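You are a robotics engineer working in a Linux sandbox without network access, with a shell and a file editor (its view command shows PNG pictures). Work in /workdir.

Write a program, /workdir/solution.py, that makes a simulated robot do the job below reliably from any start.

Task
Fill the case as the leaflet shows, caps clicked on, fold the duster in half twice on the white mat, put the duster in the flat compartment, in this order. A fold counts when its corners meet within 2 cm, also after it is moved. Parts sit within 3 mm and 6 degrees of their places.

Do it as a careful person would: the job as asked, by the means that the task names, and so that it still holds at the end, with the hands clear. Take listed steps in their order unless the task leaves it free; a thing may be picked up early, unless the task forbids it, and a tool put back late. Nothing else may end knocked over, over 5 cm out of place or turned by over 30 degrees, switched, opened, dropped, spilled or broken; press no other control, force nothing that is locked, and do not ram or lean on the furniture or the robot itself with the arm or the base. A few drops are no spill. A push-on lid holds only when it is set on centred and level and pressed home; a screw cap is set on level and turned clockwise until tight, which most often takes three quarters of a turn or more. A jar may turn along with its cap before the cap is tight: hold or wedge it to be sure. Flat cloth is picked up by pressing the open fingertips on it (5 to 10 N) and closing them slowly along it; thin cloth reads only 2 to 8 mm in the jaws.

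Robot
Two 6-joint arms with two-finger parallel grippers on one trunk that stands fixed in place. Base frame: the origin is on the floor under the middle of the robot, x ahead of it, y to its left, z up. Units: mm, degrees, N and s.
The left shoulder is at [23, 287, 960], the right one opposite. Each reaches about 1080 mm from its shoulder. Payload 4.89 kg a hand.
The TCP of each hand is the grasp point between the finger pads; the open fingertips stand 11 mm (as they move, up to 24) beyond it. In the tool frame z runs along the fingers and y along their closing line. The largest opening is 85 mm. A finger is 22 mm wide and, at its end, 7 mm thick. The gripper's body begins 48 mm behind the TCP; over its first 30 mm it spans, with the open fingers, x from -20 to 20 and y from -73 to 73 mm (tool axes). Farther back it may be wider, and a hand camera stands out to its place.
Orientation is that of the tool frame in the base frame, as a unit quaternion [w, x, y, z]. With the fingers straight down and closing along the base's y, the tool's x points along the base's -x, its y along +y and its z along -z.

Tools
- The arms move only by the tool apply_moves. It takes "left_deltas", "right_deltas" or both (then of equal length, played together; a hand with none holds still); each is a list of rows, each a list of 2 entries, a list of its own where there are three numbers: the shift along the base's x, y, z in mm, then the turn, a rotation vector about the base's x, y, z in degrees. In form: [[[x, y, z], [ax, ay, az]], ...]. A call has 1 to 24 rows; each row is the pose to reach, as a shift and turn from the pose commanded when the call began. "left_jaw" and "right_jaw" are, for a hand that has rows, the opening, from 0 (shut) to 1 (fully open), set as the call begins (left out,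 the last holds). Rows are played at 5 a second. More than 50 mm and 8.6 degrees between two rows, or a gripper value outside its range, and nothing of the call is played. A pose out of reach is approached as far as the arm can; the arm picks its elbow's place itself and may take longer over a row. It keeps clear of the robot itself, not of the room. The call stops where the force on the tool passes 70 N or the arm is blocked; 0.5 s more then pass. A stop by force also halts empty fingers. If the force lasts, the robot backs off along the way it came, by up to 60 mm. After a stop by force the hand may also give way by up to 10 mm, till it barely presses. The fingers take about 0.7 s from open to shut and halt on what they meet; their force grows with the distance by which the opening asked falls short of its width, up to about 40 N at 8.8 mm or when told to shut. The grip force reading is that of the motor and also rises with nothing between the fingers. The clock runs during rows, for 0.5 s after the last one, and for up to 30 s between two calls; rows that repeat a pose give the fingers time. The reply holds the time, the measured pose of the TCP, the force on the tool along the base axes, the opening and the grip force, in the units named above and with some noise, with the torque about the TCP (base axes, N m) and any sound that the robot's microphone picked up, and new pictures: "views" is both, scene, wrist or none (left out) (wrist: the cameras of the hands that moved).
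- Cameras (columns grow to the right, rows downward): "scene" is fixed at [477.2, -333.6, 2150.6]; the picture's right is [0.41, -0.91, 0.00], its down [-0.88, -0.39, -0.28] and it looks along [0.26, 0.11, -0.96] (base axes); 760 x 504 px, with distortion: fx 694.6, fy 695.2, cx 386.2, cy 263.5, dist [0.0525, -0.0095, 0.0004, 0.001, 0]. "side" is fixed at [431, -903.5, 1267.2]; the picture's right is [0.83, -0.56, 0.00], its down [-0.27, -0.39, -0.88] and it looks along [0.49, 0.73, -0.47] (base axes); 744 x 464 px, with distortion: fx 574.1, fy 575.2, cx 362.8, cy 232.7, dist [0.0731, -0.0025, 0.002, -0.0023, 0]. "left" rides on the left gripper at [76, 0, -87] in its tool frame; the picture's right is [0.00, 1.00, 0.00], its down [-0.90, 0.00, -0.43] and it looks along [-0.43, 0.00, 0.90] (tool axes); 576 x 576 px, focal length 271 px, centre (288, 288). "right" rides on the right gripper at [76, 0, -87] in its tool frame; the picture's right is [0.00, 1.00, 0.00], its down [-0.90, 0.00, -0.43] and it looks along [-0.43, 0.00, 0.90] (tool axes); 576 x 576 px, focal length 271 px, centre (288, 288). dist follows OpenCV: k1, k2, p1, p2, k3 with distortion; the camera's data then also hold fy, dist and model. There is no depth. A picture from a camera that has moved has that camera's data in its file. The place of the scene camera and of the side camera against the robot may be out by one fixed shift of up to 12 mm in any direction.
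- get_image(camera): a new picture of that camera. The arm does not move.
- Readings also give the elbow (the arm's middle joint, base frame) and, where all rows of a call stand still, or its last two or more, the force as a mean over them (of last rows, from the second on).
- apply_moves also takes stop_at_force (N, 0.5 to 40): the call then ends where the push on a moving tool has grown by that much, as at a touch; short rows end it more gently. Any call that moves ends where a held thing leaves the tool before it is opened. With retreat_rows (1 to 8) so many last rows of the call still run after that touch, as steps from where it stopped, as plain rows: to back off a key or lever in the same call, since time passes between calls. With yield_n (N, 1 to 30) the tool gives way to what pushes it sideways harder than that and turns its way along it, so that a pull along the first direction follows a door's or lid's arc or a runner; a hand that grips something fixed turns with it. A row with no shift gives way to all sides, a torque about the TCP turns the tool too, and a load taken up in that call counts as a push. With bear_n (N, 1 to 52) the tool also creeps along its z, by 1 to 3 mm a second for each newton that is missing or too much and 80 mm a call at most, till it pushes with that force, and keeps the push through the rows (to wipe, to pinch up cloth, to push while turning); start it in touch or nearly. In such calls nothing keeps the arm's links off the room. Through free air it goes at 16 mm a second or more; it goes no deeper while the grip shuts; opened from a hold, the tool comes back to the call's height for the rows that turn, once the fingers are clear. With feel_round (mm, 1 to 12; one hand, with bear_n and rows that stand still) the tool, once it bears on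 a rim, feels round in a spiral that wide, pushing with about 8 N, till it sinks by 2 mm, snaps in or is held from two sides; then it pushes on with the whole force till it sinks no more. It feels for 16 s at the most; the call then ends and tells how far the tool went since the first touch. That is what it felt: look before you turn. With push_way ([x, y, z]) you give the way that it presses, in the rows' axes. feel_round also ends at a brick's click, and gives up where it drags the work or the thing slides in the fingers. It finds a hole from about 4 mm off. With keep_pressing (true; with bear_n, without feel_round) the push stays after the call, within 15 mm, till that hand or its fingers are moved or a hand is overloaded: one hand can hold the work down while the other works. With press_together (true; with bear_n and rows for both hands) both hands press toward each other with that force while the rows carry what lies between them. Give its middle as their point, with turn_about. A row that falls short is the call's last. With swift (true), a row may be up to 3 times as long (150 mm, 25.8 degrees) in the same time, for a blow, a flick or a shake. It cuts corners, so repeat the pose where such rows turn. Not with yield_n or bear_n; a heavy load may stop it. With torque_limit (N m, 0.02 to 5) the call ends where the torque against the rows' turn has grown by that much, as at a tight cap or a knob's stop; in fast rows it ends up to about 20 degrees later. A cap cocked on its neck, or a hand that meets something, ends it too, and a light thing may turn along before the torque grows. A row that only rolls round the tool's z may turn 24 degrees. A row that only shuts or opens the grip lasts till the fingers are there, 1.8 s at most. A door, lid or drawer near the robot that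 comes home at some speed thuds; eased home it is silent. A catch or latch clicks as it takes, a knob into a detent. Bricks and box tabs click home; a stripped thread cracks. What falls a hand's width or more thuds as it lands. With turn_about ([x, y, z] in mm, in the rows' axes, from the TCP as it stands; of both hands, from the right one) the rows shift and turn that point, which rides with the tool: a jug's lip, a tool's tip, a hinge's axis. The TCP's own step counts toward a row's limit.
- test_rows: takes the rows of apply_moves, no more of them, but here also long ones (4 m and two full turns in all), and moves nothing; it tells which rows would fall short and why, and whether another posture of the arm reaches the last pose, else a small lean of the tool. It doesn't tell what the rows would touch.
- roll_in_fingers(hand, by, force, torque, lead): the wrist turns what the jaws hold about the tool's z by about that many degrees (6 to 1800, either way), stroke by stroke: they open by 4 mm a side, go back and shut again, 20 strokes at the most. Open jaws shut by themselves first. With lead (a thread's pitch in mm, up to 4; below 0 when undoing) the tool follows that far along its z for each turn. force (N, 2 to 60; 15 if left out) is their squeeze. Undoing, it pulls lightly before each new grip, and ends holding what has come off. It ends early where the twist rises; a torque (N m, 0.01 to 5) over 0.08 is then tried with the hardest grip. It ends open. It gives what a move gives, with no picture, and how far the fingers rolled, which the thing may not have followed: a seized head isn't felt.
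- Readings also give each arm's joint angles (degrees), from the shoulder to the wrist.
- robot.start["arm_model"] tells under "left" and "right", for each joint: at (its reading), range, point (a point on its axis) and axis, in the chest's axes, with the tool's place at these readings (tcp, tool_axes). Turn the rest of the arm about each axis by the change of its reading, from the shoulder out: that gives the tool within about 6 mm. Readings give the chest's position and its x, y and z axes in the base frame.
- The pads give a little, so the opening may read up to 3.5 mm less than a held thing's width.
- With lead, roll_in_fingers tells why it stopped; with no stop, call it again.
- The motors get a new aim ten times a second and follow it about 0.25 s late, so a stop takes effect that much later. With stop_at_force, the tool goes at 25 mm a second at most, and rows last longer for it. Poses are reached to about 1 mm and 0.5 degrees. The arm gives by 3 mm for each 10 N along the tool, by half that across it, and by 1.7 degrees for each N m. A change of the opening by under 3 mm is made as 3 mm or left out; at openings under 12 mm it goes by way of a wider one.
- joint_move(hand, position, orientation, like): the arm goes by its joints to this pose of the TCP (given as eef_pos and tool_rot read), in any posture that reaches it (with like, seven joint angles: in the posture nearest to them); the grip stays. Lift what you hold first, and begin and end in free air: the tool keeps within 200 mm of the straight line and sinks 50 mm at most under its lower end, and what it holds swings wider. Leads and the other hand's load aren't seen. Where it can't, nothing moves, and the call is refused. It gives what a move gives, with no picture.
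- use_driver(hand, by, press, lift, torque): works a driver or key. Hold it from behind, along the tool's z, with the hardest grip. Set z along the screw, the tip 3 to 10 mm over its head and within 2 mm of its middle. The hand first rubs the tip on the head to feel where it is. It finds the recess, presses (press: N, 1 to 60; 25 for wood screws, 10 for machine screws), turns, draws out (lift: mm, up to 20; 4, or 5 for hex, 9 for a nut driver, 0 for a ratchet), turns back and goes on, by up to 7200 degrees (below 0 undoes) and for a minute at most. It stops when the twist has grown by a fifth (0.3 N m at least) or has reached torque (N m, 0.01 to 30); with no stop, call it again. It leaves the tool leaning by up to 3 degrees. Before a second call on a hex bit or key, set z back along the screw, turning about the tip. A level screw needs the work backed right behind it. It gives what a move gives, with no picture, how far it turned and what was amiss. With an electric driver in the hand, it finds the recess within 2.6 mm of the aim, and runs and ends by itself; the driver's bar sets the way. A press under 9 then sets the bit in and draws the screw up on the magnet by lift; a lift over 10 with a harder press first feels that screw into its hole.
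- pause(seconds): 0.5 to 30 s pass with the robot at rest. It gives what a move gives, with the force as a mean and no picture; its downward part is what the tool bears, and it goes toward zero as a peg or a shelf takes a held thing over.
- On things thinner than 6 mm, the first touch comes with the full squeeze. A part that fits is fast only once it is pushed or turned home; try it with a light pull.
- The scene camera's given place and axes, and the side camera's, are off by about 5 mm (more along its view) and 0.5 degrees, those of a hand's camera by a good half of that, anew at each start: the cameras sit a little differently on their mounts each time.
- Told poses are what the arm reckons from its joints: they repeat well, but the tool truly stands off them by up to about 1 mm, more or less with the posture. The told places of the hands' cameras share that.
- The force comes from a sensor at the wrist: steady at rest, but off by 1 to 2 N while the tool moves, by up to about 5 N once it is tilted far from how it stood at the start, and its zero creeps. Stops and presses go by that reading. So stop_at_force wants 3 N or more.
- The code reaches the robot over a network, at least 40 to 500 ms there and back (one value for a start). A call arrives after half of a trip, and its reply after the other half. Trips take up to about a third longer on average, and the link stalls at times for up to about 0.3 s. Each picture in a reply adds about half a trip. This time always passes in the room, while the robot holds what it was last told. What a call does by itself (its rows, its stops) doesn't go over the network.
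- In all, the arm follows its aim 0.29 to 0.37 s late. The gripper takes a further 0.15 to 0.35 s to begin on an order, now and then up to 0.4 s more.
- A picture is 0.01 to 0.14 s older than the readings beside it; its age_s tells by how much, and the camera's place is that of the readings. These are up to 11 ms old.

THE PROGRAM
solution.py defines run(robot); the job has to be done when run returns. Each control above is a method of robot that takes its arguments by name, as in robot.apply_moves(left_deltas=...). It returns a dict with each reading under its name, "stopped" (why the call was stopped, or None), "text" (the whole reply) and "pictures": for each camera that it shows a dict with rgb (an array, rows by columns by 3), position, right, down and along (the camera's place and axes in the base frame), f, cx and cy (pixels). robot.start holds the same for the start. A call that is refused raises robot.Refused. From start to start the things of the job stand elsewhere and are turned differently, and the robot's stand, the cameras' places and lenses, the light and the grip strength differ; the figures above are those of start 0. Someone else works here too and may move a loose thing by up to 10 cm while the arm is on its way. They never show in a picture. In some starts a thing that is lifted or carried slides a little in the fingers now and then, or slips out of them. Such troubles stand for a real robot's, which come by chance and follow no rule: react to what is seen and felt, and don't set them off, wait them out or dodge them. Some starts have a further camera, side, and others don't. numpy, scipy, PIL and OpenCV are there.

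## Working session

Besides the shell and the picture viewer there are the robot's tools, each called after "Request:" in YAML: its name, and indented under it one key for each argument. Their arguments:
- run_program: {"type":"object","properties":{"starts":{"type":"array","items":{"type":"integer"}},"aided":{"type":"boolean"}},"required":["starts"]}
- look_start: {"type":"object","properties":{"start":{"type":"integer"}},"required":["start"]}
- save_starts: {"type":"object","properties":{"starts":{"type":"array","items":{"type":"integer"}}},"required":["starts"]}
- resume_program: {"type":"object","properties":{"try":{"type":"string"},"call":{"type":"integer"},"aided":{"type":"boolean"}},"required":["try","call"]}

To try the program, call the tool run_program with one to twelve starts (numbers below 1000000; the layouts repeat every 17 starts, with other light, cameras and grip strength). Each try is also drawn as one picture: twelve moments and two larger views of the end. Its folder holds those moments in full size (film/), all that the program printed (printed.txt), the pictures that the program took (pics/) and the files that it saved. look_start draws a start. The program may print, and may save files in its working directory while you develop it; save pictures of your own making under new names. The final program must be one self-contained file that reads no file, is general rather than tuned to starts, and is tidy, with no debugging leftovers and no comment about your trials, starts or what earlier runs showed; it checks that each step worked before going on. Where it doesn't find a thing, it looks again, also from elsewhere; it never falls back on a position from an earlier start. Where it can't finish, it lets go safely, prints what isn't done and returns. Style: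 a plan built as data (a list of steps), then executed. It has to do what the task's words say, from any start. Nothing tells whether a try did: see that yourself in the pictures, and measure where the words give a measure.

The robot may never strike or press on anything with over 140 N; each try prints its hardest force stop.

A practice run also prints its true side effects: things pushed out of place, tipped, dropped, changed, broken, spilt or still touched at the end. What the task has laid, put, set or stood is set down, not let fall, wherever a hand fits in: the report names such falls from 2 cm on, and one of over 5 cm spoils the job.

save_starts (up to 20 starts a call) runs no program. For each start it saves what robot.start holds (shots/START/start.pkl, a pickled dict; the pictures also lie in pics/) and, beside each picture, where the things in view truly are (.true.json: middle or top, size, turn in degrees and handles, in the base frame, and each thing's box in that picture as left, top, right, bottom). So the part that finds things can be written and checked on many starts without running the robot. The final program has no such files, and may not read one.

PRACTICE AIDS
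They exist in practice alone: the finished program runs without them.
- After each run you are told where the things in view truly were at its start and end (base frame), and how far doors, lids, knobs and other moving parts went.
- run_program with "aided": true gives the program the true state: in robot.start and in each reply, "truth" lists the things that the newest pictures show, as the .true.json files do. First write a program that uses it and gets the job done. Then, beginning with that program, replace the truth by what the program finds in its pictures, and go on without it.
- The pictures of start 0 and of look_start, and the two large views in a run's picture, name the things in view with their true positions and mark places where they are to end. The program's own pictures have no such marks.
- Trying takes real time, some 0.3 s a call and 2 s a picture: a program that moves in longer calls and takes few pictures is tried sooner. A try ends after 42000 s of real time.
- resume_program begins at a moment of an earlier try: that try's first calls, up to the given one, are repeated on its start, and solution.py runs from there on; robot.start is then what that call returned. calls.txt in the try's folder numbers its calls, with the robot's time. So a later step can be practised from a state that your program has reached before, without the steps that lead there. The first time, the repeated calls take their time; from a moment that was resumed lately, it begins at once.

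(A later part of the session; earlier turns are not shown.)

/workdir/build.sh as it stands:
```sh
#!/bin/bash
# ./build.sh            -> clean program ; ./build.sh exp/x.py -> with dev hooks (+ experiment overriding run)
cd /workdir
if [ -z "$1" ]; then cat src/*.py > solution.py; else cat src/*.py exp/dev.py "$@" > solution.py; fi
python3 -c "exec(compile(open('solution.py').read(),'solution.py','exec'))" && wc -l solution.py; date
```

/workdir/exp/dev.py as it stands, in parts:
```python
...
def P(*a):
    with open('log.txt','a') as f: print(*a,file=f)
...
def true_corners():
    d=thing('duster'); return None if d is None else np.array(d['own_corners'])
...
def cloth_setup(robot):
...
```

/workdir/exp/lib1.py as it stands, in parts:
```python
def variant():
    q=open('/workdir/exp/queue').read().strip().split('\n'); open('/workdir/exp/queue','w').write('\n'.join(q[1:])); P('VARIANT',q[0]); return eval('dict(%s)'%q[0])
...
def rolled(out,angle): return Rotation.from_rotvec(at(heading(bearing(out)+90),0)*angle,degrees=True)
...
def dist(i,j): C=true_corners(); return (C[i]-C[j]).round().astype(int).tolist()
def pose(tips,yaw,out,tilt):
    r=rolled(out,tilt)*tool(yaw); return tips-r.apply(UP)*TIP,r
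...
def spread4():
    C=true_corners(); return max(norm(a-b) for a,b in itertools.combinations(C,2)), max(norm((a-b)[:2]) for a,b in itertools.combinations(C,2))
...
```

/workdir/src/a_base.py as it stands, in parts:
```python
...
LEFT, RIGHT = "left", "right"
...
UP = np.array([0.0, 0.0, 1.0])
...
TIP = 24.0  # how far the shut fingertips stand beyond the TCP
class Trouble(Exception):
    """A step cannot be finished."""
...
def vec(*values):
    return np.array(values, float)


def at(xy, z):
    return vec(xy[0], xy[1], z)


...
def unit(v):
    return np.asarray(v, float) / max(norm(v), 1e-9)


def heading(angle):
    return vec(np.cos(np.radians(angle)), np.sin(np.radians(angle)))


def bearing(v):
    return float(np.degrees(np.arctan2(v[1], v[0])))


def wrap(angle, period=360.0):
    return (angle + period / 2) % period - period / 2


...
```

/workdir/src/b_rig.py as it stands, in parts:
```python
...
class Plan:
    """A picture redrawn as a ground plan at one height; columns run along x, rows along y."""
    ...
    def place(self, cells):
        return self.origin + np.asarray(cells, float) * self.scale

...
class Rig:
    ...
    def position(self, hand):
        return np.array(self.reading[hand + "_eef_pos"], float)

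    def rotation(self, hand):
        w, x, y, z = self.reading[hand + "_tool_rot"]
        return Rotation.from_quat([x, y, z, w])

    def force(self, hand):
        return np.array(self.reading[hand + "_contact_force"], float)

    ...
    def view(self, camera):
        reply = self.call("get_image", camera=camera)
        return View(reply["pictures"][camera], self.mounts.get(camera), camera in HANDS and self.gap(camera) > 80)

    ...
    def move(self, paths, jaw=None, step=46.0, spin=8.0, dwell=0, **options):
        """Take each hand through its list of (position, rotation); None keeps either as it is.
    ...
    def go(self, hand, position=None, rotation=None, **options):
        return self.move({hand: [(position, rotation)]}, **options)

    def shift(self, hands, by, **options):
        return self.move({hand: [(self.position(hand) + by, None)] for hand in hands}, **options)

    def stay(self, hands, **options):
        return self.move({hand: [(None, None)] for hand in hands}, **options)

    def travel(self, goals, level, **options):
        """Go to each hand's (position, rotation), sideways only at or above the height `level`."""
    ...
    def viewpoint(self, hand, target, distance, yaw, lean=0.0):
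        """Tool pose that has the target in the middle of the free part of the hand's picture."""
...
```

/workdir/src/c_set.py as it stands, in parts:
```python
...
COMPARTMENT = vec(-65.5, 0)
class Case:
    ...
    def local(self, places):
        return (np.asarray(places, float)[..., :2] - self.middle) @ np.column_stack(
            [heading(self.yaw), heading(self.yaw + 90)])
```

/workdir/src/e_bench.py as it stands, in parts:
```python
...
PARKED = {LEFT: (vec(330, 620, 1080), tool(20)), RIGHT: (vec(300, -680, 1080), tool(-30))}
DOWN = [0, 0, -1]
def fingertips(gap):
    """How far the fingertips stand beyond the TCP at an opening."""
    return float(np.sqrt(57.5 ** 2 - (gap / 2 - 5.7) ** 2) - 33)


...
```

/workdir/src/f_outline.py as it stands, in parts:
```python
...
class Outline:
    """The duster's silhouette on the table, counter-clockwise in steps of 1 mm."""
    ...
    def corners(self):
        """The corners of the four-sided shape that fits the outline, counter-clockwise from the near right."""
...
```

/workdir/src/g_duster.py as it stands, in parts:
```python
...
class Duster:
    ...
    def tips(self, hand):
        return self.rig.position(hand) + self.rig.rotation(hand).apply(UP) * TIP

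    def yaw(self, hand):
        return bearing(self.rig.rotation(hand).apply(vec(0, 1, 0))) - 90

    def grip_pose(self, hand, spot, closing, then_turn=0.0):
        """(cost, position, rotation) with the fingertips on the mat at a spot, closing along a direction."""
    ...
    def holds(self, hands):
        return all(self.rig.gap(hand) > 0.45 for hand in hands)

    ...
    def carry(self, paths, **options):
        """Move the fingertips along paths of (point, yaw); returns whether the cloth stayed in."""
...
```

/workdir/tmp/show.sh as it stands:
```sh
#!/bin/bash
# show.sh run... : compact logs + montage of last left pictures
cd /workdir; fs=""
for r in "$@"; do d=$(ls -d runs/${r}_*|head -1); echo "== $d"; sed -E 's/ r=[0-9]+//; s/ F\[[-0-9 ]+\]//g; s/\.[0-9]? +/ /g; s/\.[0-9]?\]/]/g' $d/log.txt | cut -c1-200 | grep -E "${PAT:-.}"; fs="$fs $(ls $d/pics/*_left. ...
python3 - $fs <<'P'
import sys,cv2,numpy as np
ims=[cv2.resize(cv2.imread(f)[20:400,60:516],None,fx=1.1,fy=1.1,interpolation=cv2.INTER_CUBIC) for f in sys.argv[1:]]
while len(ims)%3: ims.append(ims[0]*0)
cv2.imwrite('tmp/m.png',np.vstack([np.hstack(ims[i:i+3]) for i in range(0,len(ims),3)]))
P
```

View /workdir/tmp/m.png

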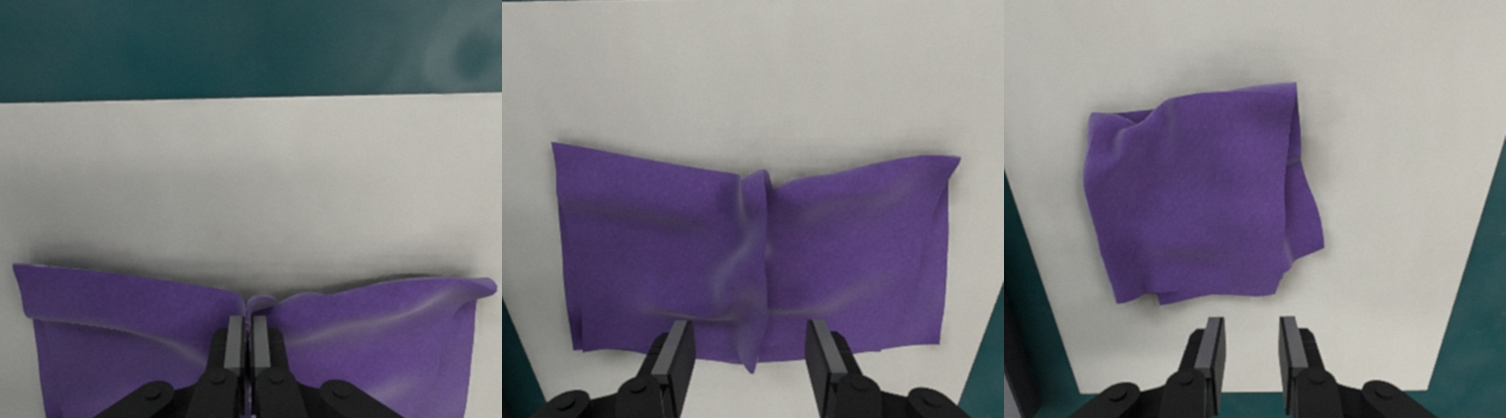

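```bash
cd /workdir
cat >> exp/lib1.py <<'E'
def torque(rig,h,n): return float(np.array(rig.reading[h+'_torque'])@at(heading(bearing(n)+90),0))
def scoop(d,h,edge,n,D,g,thick,force,steps=5):
    """inner finger D inside the edge stays put"""
    rig=d.rig; inner=edge+n*D
    _,p,r=d.grip_pose(h,inner-n*g/2,n)
    def ps(gap,z,base=0):
        rr=rolled(-n,np.degrees(np.arctan(thick/(max(gap,14)+7))))*r
        return at(inner-n*gap/2,z)-rr.apply(UP)*fingertips(max(gap,0)),rr
    rig.travel({h:ps(g,d.floor+30)},830,jaw=g)
    rig.go(h,*ps(g,d.floor+thick+2),step=22,dwell=1); t0=torque(rig,h,n)
    rig.stay([h],bear_n=force,push_way=DOWN,dwell=2); P('  torque',round(torque(rig,h,n)-t0,3),rig.force(h))
    for gap in list(np.linspace(g,12,steps)[1:])+[0]:
        p,rr=ps(gap,0)
        rig.move({h:[(at(p,rig.position(h)[2]),rr)]},bear_n=force,push_way=DOWN,jaw=gap,dwell=1); P('  torque',round(torque(rig,h,n)-t0,3),rig.force(h))
    if not d.holds([h]): raise Trouble('empty')
E
cat > exp/x_scoop.py <<'E'
def run1(robot):
    V=variant(); G=V.get
    rig,b,d=cloth_setup(robot); b.tops={}; DEV['cloth']=2
    o=[1,0,3,2]
    Q=Outline(Plan(rig.view(LEFT),d.mat,340,744)).corners()
    C=true_corners()[o,:2]; n=unit(C[0]+C[1]-C[2]-C[3]); e=heading(bearing(n)+90)
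    edge=Q[2]+(Q[3]-Q[2])*G('at',0.4); D=G('D',36); back=(C[2]+C[3])/2-edge; back=back@e
    scoop(d,LEFT,edge,n,D,G('g',44),G('t',1.8),G('F',10))
    p0=d.tips(LEFT)[:2]; y0=d.yaw(LEFT); tilt=G('tilt',0); low=G('low',8); top=G('top',85)
    for part in (((0.03,0.2),(0.2,0.75),(0.45,1)),((0.7,0.8),(0.9,0.35),(1,0))):
        B=true_corners()[o,:2]; T=(B[0]+B[1])/2-e*back-n*G('short',32)
        rig.move({LEFT:[pose(at(p0+(T-p0)*f,d.floor+low*f+z*top),y0,n,tilt*f) for f,z in part]},step=30)
    rig.view(LEFT)
    rig.stay([LEFT],jaw=24,dwell=1)
    rig.move({LEFT:[pose(at(T+n*s,d.floor+G('sz',6)),y0,n,tilt) for s in (2,G('sweep',55))]},step=12)
    rig.shift([LEFT],UP*50,step=30)
    P('FOLD2',dist(o[2],o[3]),dist(o[1],o[0]),dist(o[2],o[1]),dist(o[3],o[0]),spread4())
    rig.travel({LEFT:rig.viewpoint(LEFT,at(d.mat-(20,50),742),220,0)},850); rig.view(LEFT)
E
cat > exp/queue <<'E'
D=36
E
./build.sh exp/lib1.py exp/x_scoop.py
```

```text
1453 solution.py
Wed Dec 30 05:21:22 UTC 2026
```

Request:
resume_program:
  try: "runs/021_start7"
  call: 46
  aided: true

```text
start 7: the program ran to its end; ended at 132 s after 17 calls; force stops 0; side effects: none; picture: runs/023_start7/film.png
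truly, at the start (base frame, mm): eyepiece case middle [709.0, -2.0, 752.0], turned -93.0 degrees; red eyepiece middle [578.0, -431.0, 771.0], turned -46.0 degrees; yellow eyepiece middle [900.0, -232.0, 771.0], turned -87.0 degrees; blue eyepiece middle [811.0, -212.0, 771.0], turned 148.0 degrees; brass extender tube middle [688.0, -175.0, 779.0], turned 11.0 degrees; lens fluid bottle middle [812.0, -154.0, 780.0], turned -113.0 degrees; orange dust blower middle [907.0, -316.0, 791.0], turned 166.0 degrees; white eye cap middle [583.0, -185.0, 747.0], turned 90.0 degrees; white eye cap middle [777.0, -416.0, 747.0], turned -135.0 degrees; white eye cap middle [788.0, -336.0, 747.0], turned -101.0 degrees; green tube cap middle [595.0, -265.0, 747.0], turned 113.0 degrees; teal bottle cap middle [718.0, -356.0, 747.0], turned -63.0 degrees; duster middle [613.0, 290.0, 762.0], its own corners [[596.0, 371.0, 743.0], [623.0, 298.0, 742.0], [664.0, 176.0, 743.0], [575.0, 270.0, 742.0]], 20% lying open; white mat top [690.0, 300.0, 742.0], turned -90.0 degrees; flat compartment top [643.0, 2.0, 745.0], turned -93.0 degrees
truly, at the end (base frame, mm): eyepiece case middle [709.0, -2.0, 752.0], turned -93.0 degrees; red eyepiece middle [578.0, -431.0, 771.0], turned -46.0 degrees; yellow eyepiece middle [900.0, -232.0, 771.0], turned -87.0 degrees; blue eyepiece middle [811.0, -212.0, 771.0], turned 148.0 degrees; brass extender tube middle [688.0, -175.0, 779.0], turned 11.0 degrees; lens fluid bottle middle [812.0, -154.0, 780.0], turned -113.0 degrees; orange dust blower middle [907.0, -316.0, 791.0], turned 166.0 degrees; white eye cap middle [583.0, -185.0, 747.0], turned 90.0 degrees; white eye cap middle [777.0, -416.0, 747.0], turned -135.0 degrees; white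 eye cap middle [788.0, -336.0, 747.0], turned -101.0 degrees; green tube cap middle [595.0, -265.0, 747.0], turned 113.0 degrees; teal bottle cap middle [718.0, -356.0, 747.0], turned -63.0 degrees; duster middle [664.0, 229.0, 746.0], its own corners [[726.0, 159.0, 758.0], [726.0, 169.0, 750.0], [723.0, 169.0, 756.0], [722.0, 167.0, 754.0]], 25% lying open; white mat top [690.0, 300.0, 742.0], turned -90.0 degrees; flat compartment top [643.0, 2.0, 745.0], turned -93.0 degrees; eyepiece leaflet middle [1057.0, 16.0, 873.0], turned -91.0 degrees
```

```bash
cd /workdir && sed -i 's#s/ r=\[0-9\]+//; s/ F\\\[\[-0-9 \]+\\\]//g; s/\\.\[0-9\]? +/ /g; s/\\.\[0-9\]?\\\]/\]/g#/^\\#/{s/ r=[0-9]+//; s/ F\\[[-0-9 ]+\\]//g; s/\\.[0-9]? +/ /g; s/\\.[0-9]?\\]/]/g; s/run1\\/?//}#' tmp/show.sh && N=2 tmp/show.sh 023
```

```text
sed: -e expression #1, char 96: unknown option to 's'
```

View /workdir/tmp/m.png

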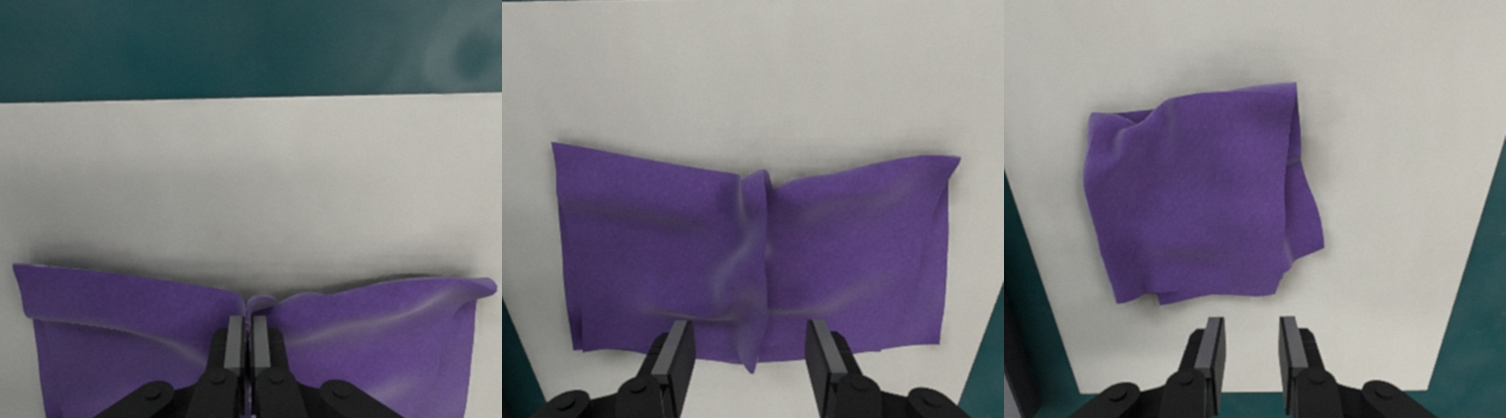

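```bash
cd /workdir && cat > tmp/show.py <<'E'
import sys,re,glob,os,cv2,numpy as np
N=int(os.environ.get('N',1)); PAT=os.environ.get('PAT','.'); fs=[]
for r in sys.argv[1:]:
  for d in sorted(glob.glob('/workdir/runs/%s*'%r)):
    print('==',d.split('/')[-1]); last=None
    for l in open(d+'/log.txt'):
        l=l.rstrip()
        if l.startswith('#'):
            l=re.sub(r' r=\d+| F\[[-0-9 ]+\]' if not os.environ.get('F') else r' r=\d+','',l); l=re.sub(r'(\d{3})\.\d?',r'\1',l); l=re.sub(r'run1/?','',l); l=re.sub(r' +',' ',l)
            m=re.search(r'\[\[.*\]\]',l)
            if m:
                if m.group()==last: l=l.replace(last,'"')
                last=m.group()
        if re.search(PAT,l): print(l[:220])
    if N: fs+=sorted(glob.glob(d+'/pics/*_%s.png'%os.environ.get('CAM','left')))[-N:]
if fs:
    ims=[cv2.resize(cv2.imread(f)[20:400,60:516],None,fx=1.0,fy=1.0,interpolation=cv2.INTER_CUBIC) for f in fs]
    while len(ims)>3 and len(ims)%3: ims.append(ims[0]*0)
    cv2.imwrite('/workdir/tmp/m.png',np.vstack([np.hstack(ims[i:i+3]) for i in range(0,len(ims),3)]))
E
rm tmp/show.sh; N=2 python3 tmp/show.py 023
```

```text
== 023_start7
VARIANT D=36
#1 t=106 get_image [[724,162,764],[724,173,755],[725,434,750],[727,428,748]] 0.49 z764
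OUTLINE o001 cover 0.481 whole True tips [727, 153]:0.66 [722, 430]*2:0.09 [591, 431]:0.76 [593, 163]:0.77 edges [np.float64(0.76), np.float64(0.24)]
#2 t=109 scoop l[669 415 795] g43.9/0 " 0.49 z764
#3 t=110 scoop l[669 417 767] g43.9/0 " 0.49 z764
#4 t=112 scoop l[669 417 764] g44.4/2 " 0.49 z764
  torque 0.14 [-4.6  0.9 11.7]
#5 t=114 scoop l[670 414 765] g34.8/3 [[724,162,764],[724,173,755],[725,436,747],[727,429,745]] 0.48 z764
  torque 0.259 [-0.7  2.5 11.8]
#6 t=115 scoop l[669 410 765] g27.6/2 [[724,162,764],[724,173,755],[722,436,745],[725,426,754]] 0.47 z764
  torque 0.17 [ 0.2  4.1 11.2]
#7 t=117 scoop l[669 407 766] g18.5/4 [[724,162,764],[724,173,755],[719,432,753],[723,423,760]] 0.46 z764
  torque 0.25 [-1.2  9.2 12. ]
#8 t=118 scoop l[668 402 766] g10.8/5 [[724,162,764],[724,173,755],[715,425,760],[720,419,762]] 0.45 z764
  torque 0.26 [-0.2  9.1 11.8]
#9 t=120 scoop l[668 395 766] g7.7/22 [[724,162,764],[724,173,755],[711,420,760],[717,414,762]] 0.44 z766
  torque 0.07 [-0.2  6.7  9. ]
#10 t=122 l[668 303 850] g4.1/9 [[724,162,764],[724,172,755],[713,330,828],[714,304,854]] 0.29 z854
#11 t=124 l[667 198 774] g4.1/10 [[725,161,764],[724,172,755],[716,224,753],[711,187,781]] 0.25 z784
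#12 t=124 get_image " 0.25 z784
#13 t=126 l[667 199 773] g24.0/0 [[724,162,764],[724,171,754],[718,207,771],[718,171,762]] 0.25 z779
#14 t=128 l[667 144 772 ] g24.0/0 [[726,159,758],[726,169,750],[723,169,756],[722,167,754]] 0.25 z760
#15 t=130 l[667 144 822] g24.0/0 " 0.25 z760
FOLD2 [-1, -2, -2] [0, -10, 8] [-4, 8, -4] [-3, 0, 6] (12.806248474865697, 10.44030650891055)
#16 t=132 l[723 249 874] g24.0/0 " 0.25 z760
#17 t=132 get_image " 0.25 z760
```

View /workdir/tmp/m.png

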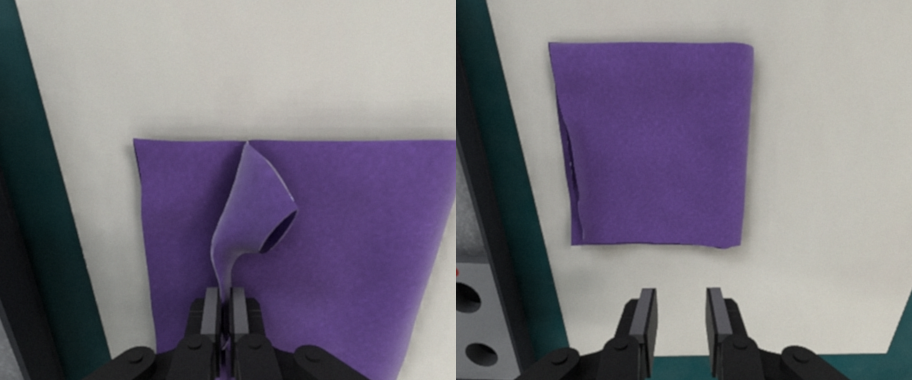

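```bash
cd /workdir
cat > exp/x_move.py <<'E'
def run1(robot):
    V=variant(); G=V.get
    rig,b,d=cloth_setup(robot); b.tops={}; DEV['cloth']=2
    Q=Outline(Plan(rig.view(LEFT),d.mat,340,746)).corners(); P(Q.round().tolist())
    i,j={'spine':(2,3),'open':(1,0)}[G('side')]
    edge=Q[i]+(Q[j]-Q[i])*G('at',0.5); n=unit(Q.mean(0)-(Q[i]+Q[j])/2); D=G('D',34)
    scoop(d,LEFT,edge,n,D,44,G('t',3.6),10)
    home=b.case.place(COMPARTMENT); way=heading(b.case.yaw+90)*(1 if G('side')=='spine' else -1)
    y=d.yaw(LEFT); drop=135-D; end=home+way*(67-D); y2=y+wrap(bearing(-way)-bearing(n))
    d.carry({LEFT:[(at(d.tips(LEFT)[:2]+n*drop*0.6,742+drop),y),(at(d.tips(LEFT)[:2]+n*drop*0.6,742+drop+55),y)]},step=25,dwell=1)
    d.carry({LEFT:[(at(end-way*(drop+12),742+drop+55),y2)]},step=25,dwell=3); rig.view('scene')
    d.carry({LEFT:[(at(end-way*(drop+12),745+drop+14),y2),(at(end-way*8,745+9),y2),(at(end,745+9),y2)]},step=20)
    P('HELD',spread4()); rig.view(LEFT)
    rig.stay([LEFT],jaw=14,dwell=1)
    d.carry({LEFT:[(at(end+way*G('sweep',36),745+9),y2)]},step=12)
    rig.shift([LEFT],UP*50,step=30)
    P('MOVED',spread4(),b.case.local(true_corners()).round().tolist())
    rig.travel({LEFT:rig.viewpoint(LEFT,at(home,742),220,0)},850); rig.view(LEFT)
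E
cat > exp/queue <<'E'
side='spine'
side='open',at=0.4
E
./build.sh exp/lib1.py exp/x_move.py
```

```text
1453 solution.py
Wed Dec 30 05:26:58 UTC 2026
```

Request:
resume_program:
  try: "runs/023_start7"
  call: 63
  aided: true

```text
start 7: the program ran to its end; ended at 160 s after 19 calls; force stops 0; side effects: none; picture: runs/024_start7/film.png
truly, at the start (base frame, mm): eyepiece case middle [709.0, -2.0, 752.0], turned -93.0 degrees; red eyepiece middle [578.0, -431.0, 771.0], turned -46.0 degrees; yellow eyepiece middle [900.0, -232.0, 771.0], turned -87.0 degrees; blue eyepiece middle [811.0, -212.0, 771.0], turned 148.0 degrees; brass extender tube middle [688.0, -175.0, 779.0], turned 11.0 degrees; lens fluid bottle middle [812.0, -154.0, 780.0], turned -113.0 degrees; orange dust blower middle [907.0, -316.0, 791.0], turned 166.0 degrees; white eye cap middle [583.0, -185.0, 747.0], turned 90.0 degrees; white eye cap middle [777.0, -416.0, 747.0], turned -135.0 degrees; white eye cap middle [788.0, -336.0, 747.0], turned -101.0 degrees; green tube cap middle [595.0, -265.0, 747.0], turned 113.0 degrees; teal bottle cap middle [718.0, -356.0, 747.0], turned -63.0 degrees; duster middle [613.0, 290.0, 762.0], its own corners [[596.0, 371.0, 743.0], [623.0, 298.0, 742.0], [664.0, 176.0, 743.0], [575.0, 270.0, 742.0]], 20% lying open; white mat top [690.0, 300.0, 742.0], turned -90.0 degrees; flat compartment top [643.0, 2.0, 745.0], turned -93.0 degrees
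truly, at the end (base frame, mm): eyepiece case middle [709.0, -2.0, 752.0], turned -93.0 degrees; red eyepiece middle [578.0, -431.0, 771.0], turned -46.0 degrees; yellow eyepiece middle [900.0, -232.0, 771.0], turned -87.0 degrees; blue eyepiece middle [811.0, -212.0, 771.0], turned 148.0 degrees; brass extender tube middle [688.0, -175.0, 779.0], turned 11.0 degrees; lens fluid bottle middle [812.0, -154.0, 780.0], turned -113.0 degrees; orange dust blower middle [907.0, -316.0, 791.0], turned 166.0 degrees; white eye cap middle [583.0, -185.0, 747.0], turned 90.0 degrees; white eye cap middle [777.0, -416.0, 747.0], turned -135.0 degrees; white eye cap middle [788.0, -336.0, 747.0], turned -101.0 degrees; green tube cap middle [595.0, -265.0, 747.0], turned 113.0 degrees; teal bottle cap middle [718.0, -356.0, 747.0], turned -63.0 degrees; duster middle [649.0, 12.0, 759.0], its own corners [[708.0, -10.0, 746.0], [698.0, 7.0, 746.0], [710.0, -38.0, 746.0], [703.0, -17.0, 745.0]], 22% lying open; white mat top [690.0, 300.0, 742.0], turned -90.0 degrees; flat compartment top [643.0, 2.0, 745.0], turned -93.0 degrees; eyepiece leaflet middle [1057.0, 16.0, 873.0], turned -91.0 degrees
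```

Request:
resume_program:
  try: "runs/023_start7"
  call: 63
  aided: true

```text
start 7: the program ran to its end; ended at 159 s after 19 calls; force stops 0; side effects: none; picture: runs/025_start7/film.png
truly, at the start (base frame, mm): eyepiece case middle [709.0, -2.0, 752.0], turned -93.0 degrees; red eyepiece middle [578.0, -431.0, 771.0], turned -46.0 degrees; yellow eyepiece middle [900.0, -232.0, 771.0], turned -87.0 degrees; blue eyepiece middle [811.0, -212.0, 771.0], turned 148.0 degrees; brass extender tube middle [688.0, -175.0, 779.0], turned 11.0 degrees; lens fluid bottle middle [812.0, -154.0, 780.0], turned -113.0 degrees; orange dust blower middle [907.0, -316.0, 791.0], turned 166.0 degrees; white eye cap middle [583.0, -185.0, 747.0], turned 90.0 degrees; white eye cap middle [777.0, -416.0, 747.0], turned -135.0 degrees; white eye cap middle [788.0, -336.0, 747.0], turned -101.0 degrees; green tube cap middle [595.0, -265.0, 747.0], turned 113.0 degrees; teal bottle cap middle [718.0, -356.0, 747.0], turned -63.0 degrees; duster middle [613.0, 290.0, 762.0], its own corners [[596.0, 371.0, 743.0], [623.0, 298.0, 742.0], [664.0, 176.0, 743.0], [575.0, 270.0, 742.0]], 20% lying open; white mat top [690.0, 300.0, 742.0], turned -90.0 degrees; flat compartment top [643.0, 2.0, 745.0], turned -93.0 degrees
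truly, at the end (base frame, mm): eyepiece case middle [709.0, -2.0, 752.0], turned -93.0 degrees; red eyepiece middle [578.0, -431.0, 771.0], turned -46.0 degrees; yellow eyepiece middle [900.0, -232.0, 771.0], turned -87.0 degrees; blue eyepiece middle [811.0, -212.0, 771.0], turned 148.0 degrees; brass extender tube middle [688.0, -175.0, 779.0], turned 11.0 degrees; lens fluid bottle middle [812.0, -154.0, 780.0], turned -113.0 degrees; orange dust blower middle [907.0, -316.0, 791.0], turned 166.0 degrees; white eye cap middle [583.0, -185.0, 747.0], turned 90.0 degrees; white eye cap middle [777.0, -416.0, 747.0], turned -135.0 degrees; white eye cap middle [788.0, -336.0, 747.0], turned -101.0 degrees; green tube cap middle [595.0, -265.0, 747.0], turned 113.0 degrees; teal bottle cap middle [718.0, -356.0, 747.0], turned -63.0 degrees; duster middle [645.0, 104.0, 749.0], its own corners [[724.0, 173.0, 743.0], [723.0, 179.0, 742.0], [693.0, -18.0, 752.0], [695.0, -18.0, 746.0]], 41% lying open; white mat top [690.0, 300.0, 742.0], turned -90.0 degrees; flat compartment top [643.0, 2.0, 745.0], turned -93.0 degrees; eyepiece leaflet middle [1057.0, 16.0, 873.0], turned -91.0 degrees
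```

```bash
cd /workdir && N=2 python3 tmp/show.py 024 025
```

```text
== 024_start7
VARIANT side='spine'
#1 t=132 get_image [[726,159,758],[726,169,750],[723,169,756],[722,167,754]] 0.25 z760
OUTLINE o001 cover 0.246 whole True tips [726, 156]*0:0.05 [729, 297]:0.12 [592, 166]:0.73 edges []
[[592.0, 166.0], [725.0, 159.0], [727.0, 297.0], [592.0, 294.0]]
#2 t=135 scoop l[659 285 793] g43.9/0 " 0.25 z760
#3 t=136 scoop l[659 286 770] g43.9/0 " 0.25 z760
#4 t=138 scoop l[659 286 764] g44.9/2 [[727,159,758],[726,169,750],[723,169,756],[722,167,754]] 0.25 z760
  torque 0.289 [-4.5  2.  12.4]
#5 t=139 scoop l[660 284 766] g37.2/5 [[726,159,758],[726,169,750],[724,171,755],[722,167,754]] 0.25 z760
  torque 0.46 [-3.3  8.7 11.8]
#6 t=141 scoop l[660 277 766] g28.3/4 [[727,158,757],[726,169,749],[724,171,755],[722,166,754]] 0.25 z759
  torque 0.328 [-1.6  8.1 11.3]
#7 t=142 scoop l[659 275 767] g19.2/4 [[727,156,755],[727,167,747],[725,170,754],[723,164,752]] 0.25 z760
  torque 0.259 [-0.3  8.  11.5]
#8 t=144 scoop l[658 270 767] g12.0/1 [[728,154,755],[727,165,747],[726,174,753],[723,163,752]] 0.24 z759
  torque 0.109 [-1.   4.1 10.5]
#9 t=146 scoop l[659 266 767] g7.2/34 [[728,154,755],[727,165,746],[727,175,752],[723,163,752]] 0.23 z761
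  torque 0.029 [-1.2  6.7 11. ]
#10 t=148 carry l[657 199 917] g2.9/17 [[716,223,759],[713,226,770],[730,192,806],[717,208,785]] 0.08 z915
#11 t=151 carry l[645 -16.3 919] g2.9/17 [[708,-1,761],[703,3,771],[718,-30,809],[708,-17,787]] 0.09 z917 left hand out of reach, approached as far as the arm can: row 10 (row 10: the arm would meet the other arm; short 
#12 t=151 get_image [[706,-4,760],[702,0,771],[718,-32,809],[707,-20,787]] 0.09 z917
#13 t=152 carry l[645 -16.1 919] g2.9/17 [[707,-4,761],[703,0,771],[718,-31,809],[707,-19,787]] 0.09 z917 left hand out of reach, approached as far as the arm can: row 1 (row 1: the arm would meet the other arm; short by
HELD (56.16048432839589, 34.438350715445125)
#14 t=152 get_image [[707,-3,761],[703,1,771],[718,-31,809],[707,-19,787]] 0.09 z917
#15 t=154 l[645 -15.9 918] g12.7/0 [[708,-10,745],[698,7,746],[710,-38,746],[703,-17,746]] 0.21 z783
#16 t=158 carry l[645 63.2 780] g13.7/0 [[708,-10,746],[698,7,746],[710,-38,746],[703,-17,745]] 0.22 z779
#17 t=159 l[645 63.2 830] g13.7/0 " 0.22 z779
MOVED (46.57252408878007, 46.57252408878007) [[-1.0, -8.0], [-11.0, 8.0], [3.0, -36.0], [-5.0, -15.0]]
#18 t=160 l[695 0.9 873] g13.7/0 " 0.22 z779
#19 t=160 get_image " 0.22 z779
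== 025_start7
VARIANT side='open',at=0.4
#1 t=132 get_image [[726,159,758],[726,169,750],[723,169,756],[722,167,754]] 0.25 z760
OUTLINE o001 cover 0.247 whole True tips [726, 155]*0:0.06 [729, 297]:0.12 [592, 294]:0.55 [592, 165]:0.78 edges []
[[592.0, 166.0], [725.0, 159.0], [728.0, 298.0], [592.0, 294.0]]
#2 t=135 scoop l[672 172 793] g43.9/0 " 0.25 z760
#3 t=136 scoop l[671 172 770] g43.9/0 " 0.25 z760
#4 t=138 scoop l[671 170 764] g45.1/3 [[727,159,758],[726,169,750],[723,169,757],[722,167,754]] 0.26 z761
  torque 0.342 [-2.8 -1.7 12.5]
#5 t=139 scoop l[671 173 765] g37.9/6 [[726,159,758],[726,169,750],[723,169,756],[722,167,754]] 0.25 z760
  torque 0.52 [ -3.4 -10.4  12.3]
#6 t=141 scoop l[672 179 766] g29.3/4 [[724,163,762],[724,170,753],[724,172,758],[721,170,757]] 0.25 z762
  torque 0.44 [-2.  -8.4 12. ]
#7 t=142 scoop l[672 181 767] g19.2/0 [[722,167,760],[723,171,751],[724,176,757],[722,175,756]] 0.24 z760 STOP 2 (left hand): the held thing left the tool
  torque 0.069 [ 0.   0.6 -0.3]
#8 t=144 scoop l[672 183 767] g12.0/2 [[722,171,758],[723,174,750],[724,179,755],[722,179,755]] 0.24 z761
  torque 0.11 [-0.4 -5.5 10. ]
#9 t=146 scoop l[672 191 767] g4.8/9 [[721,180,757],[721,179,748],[723,187,756],[723,187,753]] 0.23 z767
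  torque 0.12 [ 0.8 -6.5  9.4]
#10 t=148 carry l[672 258 916] g1.9/38 [[722,181,756],[722,181,749],[726,256,901],[723,242,899]] 0.19 z910
#11 t=151 carry l[648 81.5 922] g1.9/38 [[724,173,743],[723,179,742],[702,77,907],[699,64,905]] 0.25 z916
#12 t=151 get_image [[724,173,743],[723,179,742],[702,76,907],[699,64,905]] 0.25 z916
#13 t=154 carry l[643 6.5 808] g1.9/37 [[724,173,743],[723,179,742],[696,-4,793],[696,-5,790]] 0.38 z803 left hand out of reach, approached as far as the arm can: row 8 (row 8: the arm would meet the other arm; short by 
HELD (192.06509313251067, 185.9704277566732)
#14 t=154 get_image " 0.38 z803
#15 t=156 l[643 6.7 808] g13.9/0 [[724,173,743],[723,179,742],[693,-18,752],[695,-18,746]] 0.41 z768
#16 t=157 carry l[643 6.7 808] g13.9/0 " 0.41 z768 left hand out of reach, approached as far as the arm can: row 1 (row 1: the arm would meet the other arm; short by 11.0 mm and 0.0 degrees)
#17 t=158 l[643 6.9 858] g13.9/0 " 0.41 z768
MOVED (199.5219286193876, 199.27117202445515) [[6.0, 176.0], [5.0, 181.0], [-15.0, -17.0], [-13.0, -17.0]]
#18 t=159 l[696 1.1 873] g13.9/0 " 0.41 z768
#19 t=159 get_image " 0.41 z768
```

View /workdir/tmp/m.png

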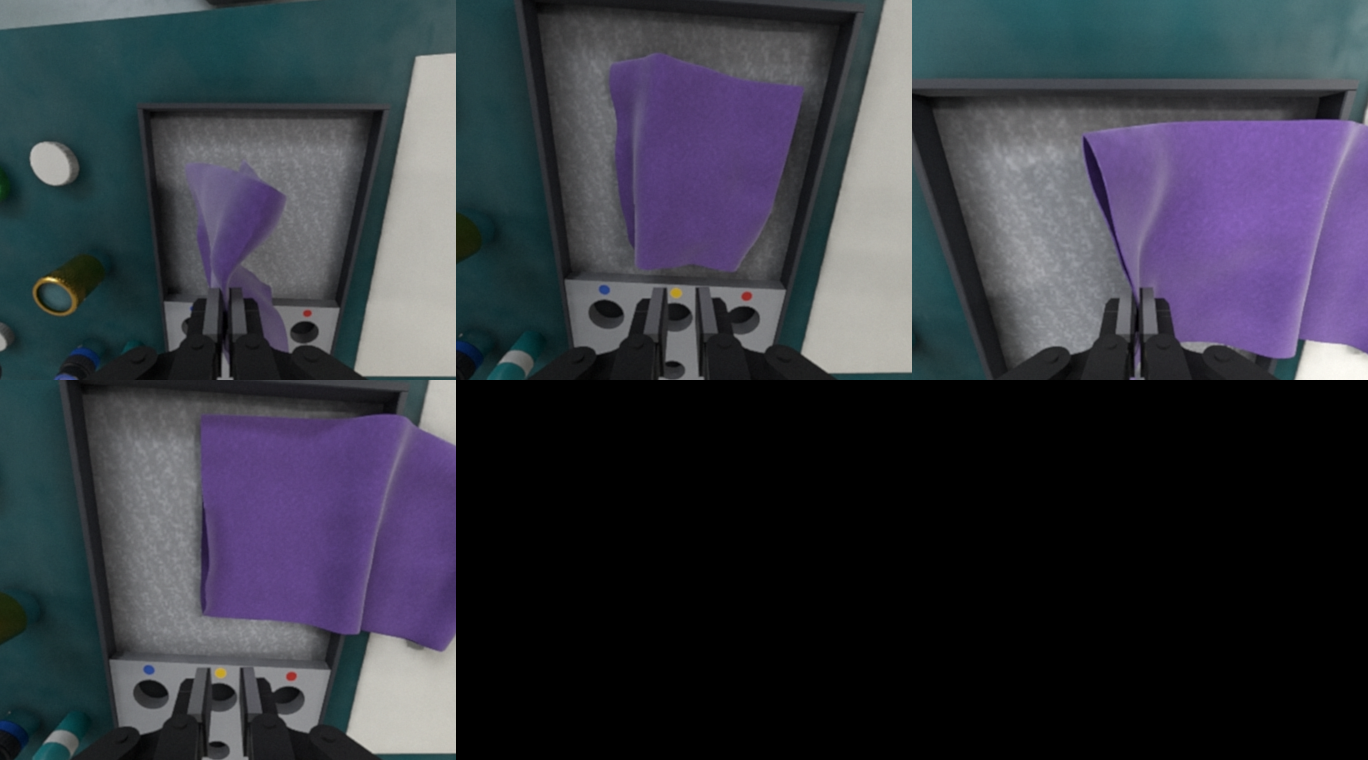

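```bash
cd /workdir
python3 - <<'E'
s=open('/workdir/exp/lib1.py').read()
s=s[:s.index('def torque')]+'''
def scoop(d,h,edge,n,D,g,thick,force,steps=5):
    """inner finger D inside the edge stays put"""
    rig=d.rig; inner=edge+n*D
    _,p,r=d.grip_pose(h,inner-n*g/2,n)
    def ps(gap,z):
        rr=rolled(-n,np.degrees(np.arctan(thick/(max(gap,14)+7))))*r
        return at(inner-n*gap/2,z)-rr.apply(UP)*fingertips(max(gap,0)),rr
    def load():
        F=rig.force(h); M=np.array(rig.reading[h+'_torque'])-np.cross(rig.rotation(h).apply(UP)*TIP,F)
        return vec(M@at(heading(bearing(n)+90),0)*0+(np.array(rig.reading[h+'_torque'])*1000-np.cross(rig.rotation(h).apply(UP)*TIP,F))@at(heading(bearing(n)+90),0),F[2])
    rig.travel({h:ps(g,d.floor+30)},830,jaw=g)
    rig.go(h,*ps(g,d.floor+thick+3),step=22,dwell=2); t0=load()
    def share(gap): l=load()-t0; return l[0]/max(l[1],1)/(gap/2+3.5)
    for i in range(3):
        p,rr=ps(g,0)
        rig.move({h:[(at(p,rig.position(h)[2]),rr)]},bear_n=force,push_way=DOWN,dwell=2); s=share(g); P('  outer share %.2f t %.2f'%(s,thick))
        if abs(s)<0.35: break
        thick-=0.9*s
    for gap in list(np.linspace(g,12,steps)[1:])+[0]:
        p,rr=ps(gap,0)
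        rig.move({h:[(at(p,rig.position(h)[2]),rr)]},bear_n=force,push_way=DOWN,jaw=gap,dwell=1); P('  outer share %.2f'%share(gap),rig.force(h))
    if not d.holds([h]): raise Trouble('empty')
def fold2(d,G,o):
    rig=d.rig
    Q=Outline(Plan(rig.view(LEFT),d.mat,340,744)).corners()
    C=true_corners()[o,:2]; n=-unit(C[0]+C[1]-C[2]-C[3]); e=heading(bearing(n)-90)
    edge=Q[1]+(Q[0]-Q[1])*G('at',0.4); D=G('D',36); back=(C[0]+C[1])/2-edge; back=back@e
    scoop(d,LEFT,edge,n,D,G('g',44),G('t',1.3),G('F',10))
    p0=d.tips(LEFT)[:2]; y0=d.yaw(LEFT); tilt=G('tilt',0); low=G('low',8); top=G('top',85)
    for part in (((0.03,0.2),(0.2,0.75),(0.45,1)),((0.7,0.8),(0.9,0.35),(1,0))):
        B=true_corners()[o,:2]; T=(B[2]+B[3])/2-e*back-n*G('short',32)
        rig.move({LEFT:[pose(at(p0+(T-p0)*f,d.floor+low*f+z*top),y0,n,tilt*f) for f,z in part]},step=30)
    rig.stay([LEFT],jaw=24,dwell=1)
    rig.move({LEFT:[pose(at(T+n*s,d.floor+G('sz',6)),y0,n,tilt) for s in (2,G('sweep',55))]},step=12)
    rig.shift([LEFT],UP*50,step=30)
    P('FOLD2',dist(o[2],o[3]),dist(o[1],o[0]),dist(o[2],o[1]),dist(o[3],o[0]),spread4())
    rig.travel({LEFT:rig.viewpoint(LEFT,at(d.mat+(-20,50),742),220,0),RIGHT:PARKED[RIGHT]},850)
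def drag(d,b,G):
    rig=d.rig
    Q=Outline(Plan(rig.view(LEFT),d.mat,340,746)).corners(); P(Q.round().tolist())
    edge=Q[0]+(Q[1]-Q[0])*G('at3',0.5); n=unit(Q.mean(0)-(Q[0]+Q[1])/2); D=G('D3',34)
    scoop(d,LEFT,edge,n,D,44,G('t3',2.6),10)
    home=b.case.place(COMPARTMENT); way=heading(b.case.yaw-90); H=G('H',45)
    y=d.yaw(LEFT); end=home+way*(67-G('end',24)); y2=y+wrap(bearing(-way)-bearing(n))
    d.carry({LEFT:[(at(d.tips(LEFT)[:2]-n*10,742+15),y),(at(home-way*150,742+H),y2)]},step=20); rig.view(LEFT)
    d.carry({LEFT:[(at(end-way*35,742+H),y2),(at(end,745+10),y2)]},step=20)
    P('HELD',spread4()); rig.view(LEFT)
    rig.stay([LEFT],jaw=14,dwell=1)
    d.carry({LEFT:[(at(end+way*G('sweep3',28),745+9),y2)]},step=12)
    rig.shift([LEFT],UP*50,step=30)
    P('MOVED',spread4(),b.case.local(true_corners()).round().tolist())
    rig.travel({LEFT:rig.viewpoint(LEFT,at(home,742),220,0)},850); rig.view(LEFT)
'''
open('/workdir/exp/lib1.py','w').write(s)
open('/workdir/exp/x_scoop.py','w').write('''
def run1(robot):
    V=variant(); G=V.get
    rig,b,d=cloth_setup(robot); b.tops={}; DEV['cloth']=2
    if not G('skip'): fold2(d,G,[1,0,3,2])
    drag(d,b,G)
''')
E
cat > exp/queue <<'E'
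D=36
E
./build.sh exp/lib1.py exp/x_scoop.py
```

```text
1479 solution.py
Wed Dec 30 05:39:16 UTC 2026
```

Request:
resume_program:
  try: "runs/021_start7"
  call: 46
  aided: true

```text
start 7: the program ran to its end; ended at 159 s after 33 calls; force stops 0; side effects: none; picture: runs/026_start7/film.png
truly, at the start (base frame, mm): eyepiece case middle [709.0, -2.0, 752.0], turned -93.0 degrees; red eyepiece middle [578.0, -431.0, 771.0], turned -46.0 degrees; yellow eyepiece middle [900.0, -232.0, 771.0], turned -87.0 degrees; blue eyepiece middle [811.0, -212.0, 771.0], turned 148.0 degrees; brass extender tube middle [688.0, -175.0, 779.0], turned 11.0 degrees; lens fluid bottle middle [812.0, -154.0, 780.0], turned -113.0 degrees; orange dust blower middle [907.0, -316.0, 791.0], turned 166.0 degrees; white eye cap middle [583.0, -185.0, 747.0], turned 90.0 degrees; white eye cap middle [777.0, -416.0, 747.0], turned -135.0 degrees; white eye cap middle [788.0, -336.0, 747.0], turned -101.0 degrees; green tube cap middle [595.0, -265.0, 747.0], turned 113.0 degrees; teal bottle cap middle [718.0, -356.0, 747.0], turned -63.0 degrees; duster middle [613.0, 290.0, 762.0], its own corners [[596.0, 371.0, 743.0], [623.0, 298.0, 742.0], [664.0, 176.0, 743.0], [575.0, 270.0, 742.0]], 20% lying open; white mat top [690.0, 300.0, 742.0], turned -90.0 degrees; flat compartment top [643.0, 2.0, 745.0], turned -93.0 degrees
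truly, at the end (base frame, mm): eyepiece case middle [709.0, -2.0, 752.0], turned -93.0 degrees; red eyepiece middle [578.0, -431.0, 771.0], turned -46.0 degrees; yellow eyepiece middle [900.0, -232.0, 771.0], turned -87.0 degrees; blue eyepiece middle [811.0, -212.0, 771.0], turned 148.0 degrees; brass extender tube middle [688.0, -175.0, 779.0], turned 11.0 degrees; lens fluid bottle middle [812.0, -154.0, 780.0], turned -113.0 degrees; orange dust blower middle [907.0, -316.0, 791.0], turned 166.0 degrees; white eye cap middle [583.0, -185.0, 747.0], turned 90.0 degrees; white eye cap middle [777.0, -416.0, 747.0], turned -135.0 degrees; white eye cap middle [788.0, -336.0, 747.0], turned -101.0 degrees; green tube cap middle [595.0, -265.0, 747.0], turned 113.0 degrees; teal bottle cap middle [718.0, -356.0, 747.0], turned -63.0 degrees; duster middle [646.0, -13.0, 750.0], its own corners [[703.0, 58.0, 748.0], [705.0, 33.0, 752.0], [711.0, 61.0, 752.0], [713.0, 45.0, 747.0]], 26% lying open; white mat top [690.0, 300.0, 742.0], turned -90.0 degrees; flat compartment top [643.0, 2.0, 745.0], turned -93.0 degrees; eyepiece leaflet middle [1057.0, 16.0, 873.0], turned -91.0 degrees
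```

```bash
cd /workdir && N=4 python3 tmp/show.py 026
```

```text
== 026_start7
VARIANT D=36
#1 t=106 fold2 get_image [[724,162,764],[724,173,755],[725,434,750],[727,428,748]] 0.49 z764
OUTLINE o001 cover 0.481 whole True tips [727, 153]:0.66 [722, 430]*2:0.09 [591, 431]:0.76 [593, 163]:0.77 edges [np.float64(0.76), np.float64(0.24)]
#2 t=108 fold2/scoop l[677 172 794] g43.9/0 " 0.49 z764
#3 t=110 fold2/scoop l[677 172 768] g43.9/0 " 0.49 z764
#4 t=111 fold2/scoop l[677 173 763] g44.4/2 " 0.49 z764
  outer share 0.04 t 1.30
#5 t=113 fold2/scoop l[678 175 764] g37.2/2 [[726,161,763],[725,171,753],[725,434,750],[727,428,748]] 0.49 z763
  outer share 0.07 [-2.5 -3.2 10.7]
#6 t=114 fold2/scoop l[678 180 765] g28.8/2 [[721,163,764],[723,174,757],[724,434,750],[727,428,748]] 0.48 z764
  outer share 0.06 [ 1.5 -4.3 10.3]
#7 t=116 fold2/scoop l[678 185 766] g18.7/0 [[721,166,769],[719,177,762],[724,434,750],[727,428,748]] 0.47 z769
  outer share 0.16 [ 2.2 -1.8 12.6]
#8 t=118 fold2/scoop l[677 188 766] g9.1/3 [[715,171,773],[715,182,766],[724,434,750],[727,428,748]] 0.46 z773
  outer share -1.35 [ 1.8 -0.9 11. ]
#9 t=119 fold2/scoop l[677 192 766] g2.4/38 [[727,187,758],[719,197,760],[724,434,750],[727,428,748]] 0.45 z766
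  outer share -4.03 [ 4.1 -3.6 10.6]
#10 t=122 fold2 l[677 287 849] g1.9/38 [[726,291,835],[712,308,830],[724,434,750],[728,424,745]] 0.34 z849
#11 t=124 fold2 l[679 396 775] g1.9/38 [[728,394,764],[716,410,751],[724,434,750],[728,425,745]] 0.26 z774
#12 t=126 fold2 l[679 396 774] g24.0/0 [[728,417,765],[718,412,751],[724,434,750],[728,424,745]] 0.26 z771
#13 t=128 fold2 l[680 452 772 ] g24.0/0 [[722,445,746],[731,436,753],[725,435,748],[728,425,745]] 0.27 z767
#14 t=129 fold2 l[680 452 822] g24.0/0 [[723,445,748],[706,438,748],[725,434,749],[728,425,745]] 0.26 z773
FOLD2 [3, -9, -4] [17, 7, 0] [5, -20, -3] [19, -4, 1] (25.729360660537214, 25.553864678361276)
#15 t=134 fold2 l[722 351 873] g24.0/0 r[ 300 -679 1080] g24.0/0 " 0.26 z773
#16 t=134 drag get_image " 0.26 z773
OUTLINE o016 cover 0.241 whole True tips [732, 307]:0.20 [719, 440]*0:0.17 [594, 442]:0.82 [590, 303]:0.67 edges []
[[593.0, 303.0], [728.0, 307.0], [718.0, 438.0], [591.0, 438.0]]
#17 t=135 drag/scoop l[660 316 794] g43.9/0 " 0.26 z773
#18 t=137 drag/scoop l[660 315 769] g43.9/0 " 0.26 z773
#19 t=138 drag/scoop l[660 316 764] g44.9/1 [[723,446,748],[706,438,748],[725,434,749],[728,425,745]] 0.26 z773
  outer share 0.11 t 2.60
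#20 t=139 drag/scoop l[660 317 765] g37.9/4 [[723,446,748],[709,437,749],[725,434,749],[728,425,745]] 0.26 z771
  outer share 0.76 [ 0.9 -6.9 10.5]
#21 t=141 drag/scoop l[660 322 766] g29.3/5 [[723,446,748],[722,438,752],[725,435,749],[728,425,745]] 0.26 z762
  outer share 0.97 [ 1.  -9.1 10.9]
#22 t=143 drag/scoop l[659 327 766] g20.4/4 [[723,446,748],[722,438,753],[725,435,749],[728,425,745]] 0.25 z763
  outer share 0.74 [-0.1 -8.  11.3]
#23 t=145 drag/scoop l[659 332 766] g16.1/1 [[722,449,743],[720,441,751],[726,435,748],[727,428,747]] 0.24 z766
  outer share 0.83 [-2.5 -1.8 11.2]
#24 t=146 drag/scoop l[659 334 767 ] g7.7/24 [[722,449,744],[719,439,751],[726,435,748],[727,428,747]] 0.23 z767
  outer share -2.65 [-1.9 -4.8 11. ]
#25 t=149 drag/carry l[650 153 806 ] g3.6/9 [[714,253,747],[712,241,749],[720,251,749],[721,236,744]] 0.21 z807
#26 t=149 drag get_image [[714,253,747],[712,240,749],[720,250,749],[721,236,744]] 0.21 z807
#27 t=153 drag/carry l[641 -41.6 779] g4.1/10 [[708,68,750],[708,53,752],[713,68,751],[714,52,747]] 0.23 z780
HELD (17.349351572897472, 17.08800749063506)
#28 t=153 drag get_image " 0.23 z780
#29 t=154 drag l[641 -41.5 779] g13.9/0 [[708,69,750],[708,54,752],[713,68,751],[714,52,747]] 0.24 z780
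#30 t=155 drag/carry l[639 -69.7 777] g13.9/1 [[703,59,749],[702,36,752],[711,62,752],[713,46,747]] 0.26 z779
#31 t=157 drag l[639 -70.3 827] g13.9/0 [[703,58,748],[705,33,752],[711,61,752],[713,45,747]] 0.26 z777
MOVED (28.635642126552707, 28.635642126552707) [[-9.0, 60.0], [-6.0, 35.0], [-1.0, 63.0], [2.0, 47.0]]
#32 t=159 drag l[696 1.6 874] g13.9/0 " 0.26 z777
#33 t=159 drag get_image " 0.26 z777
```

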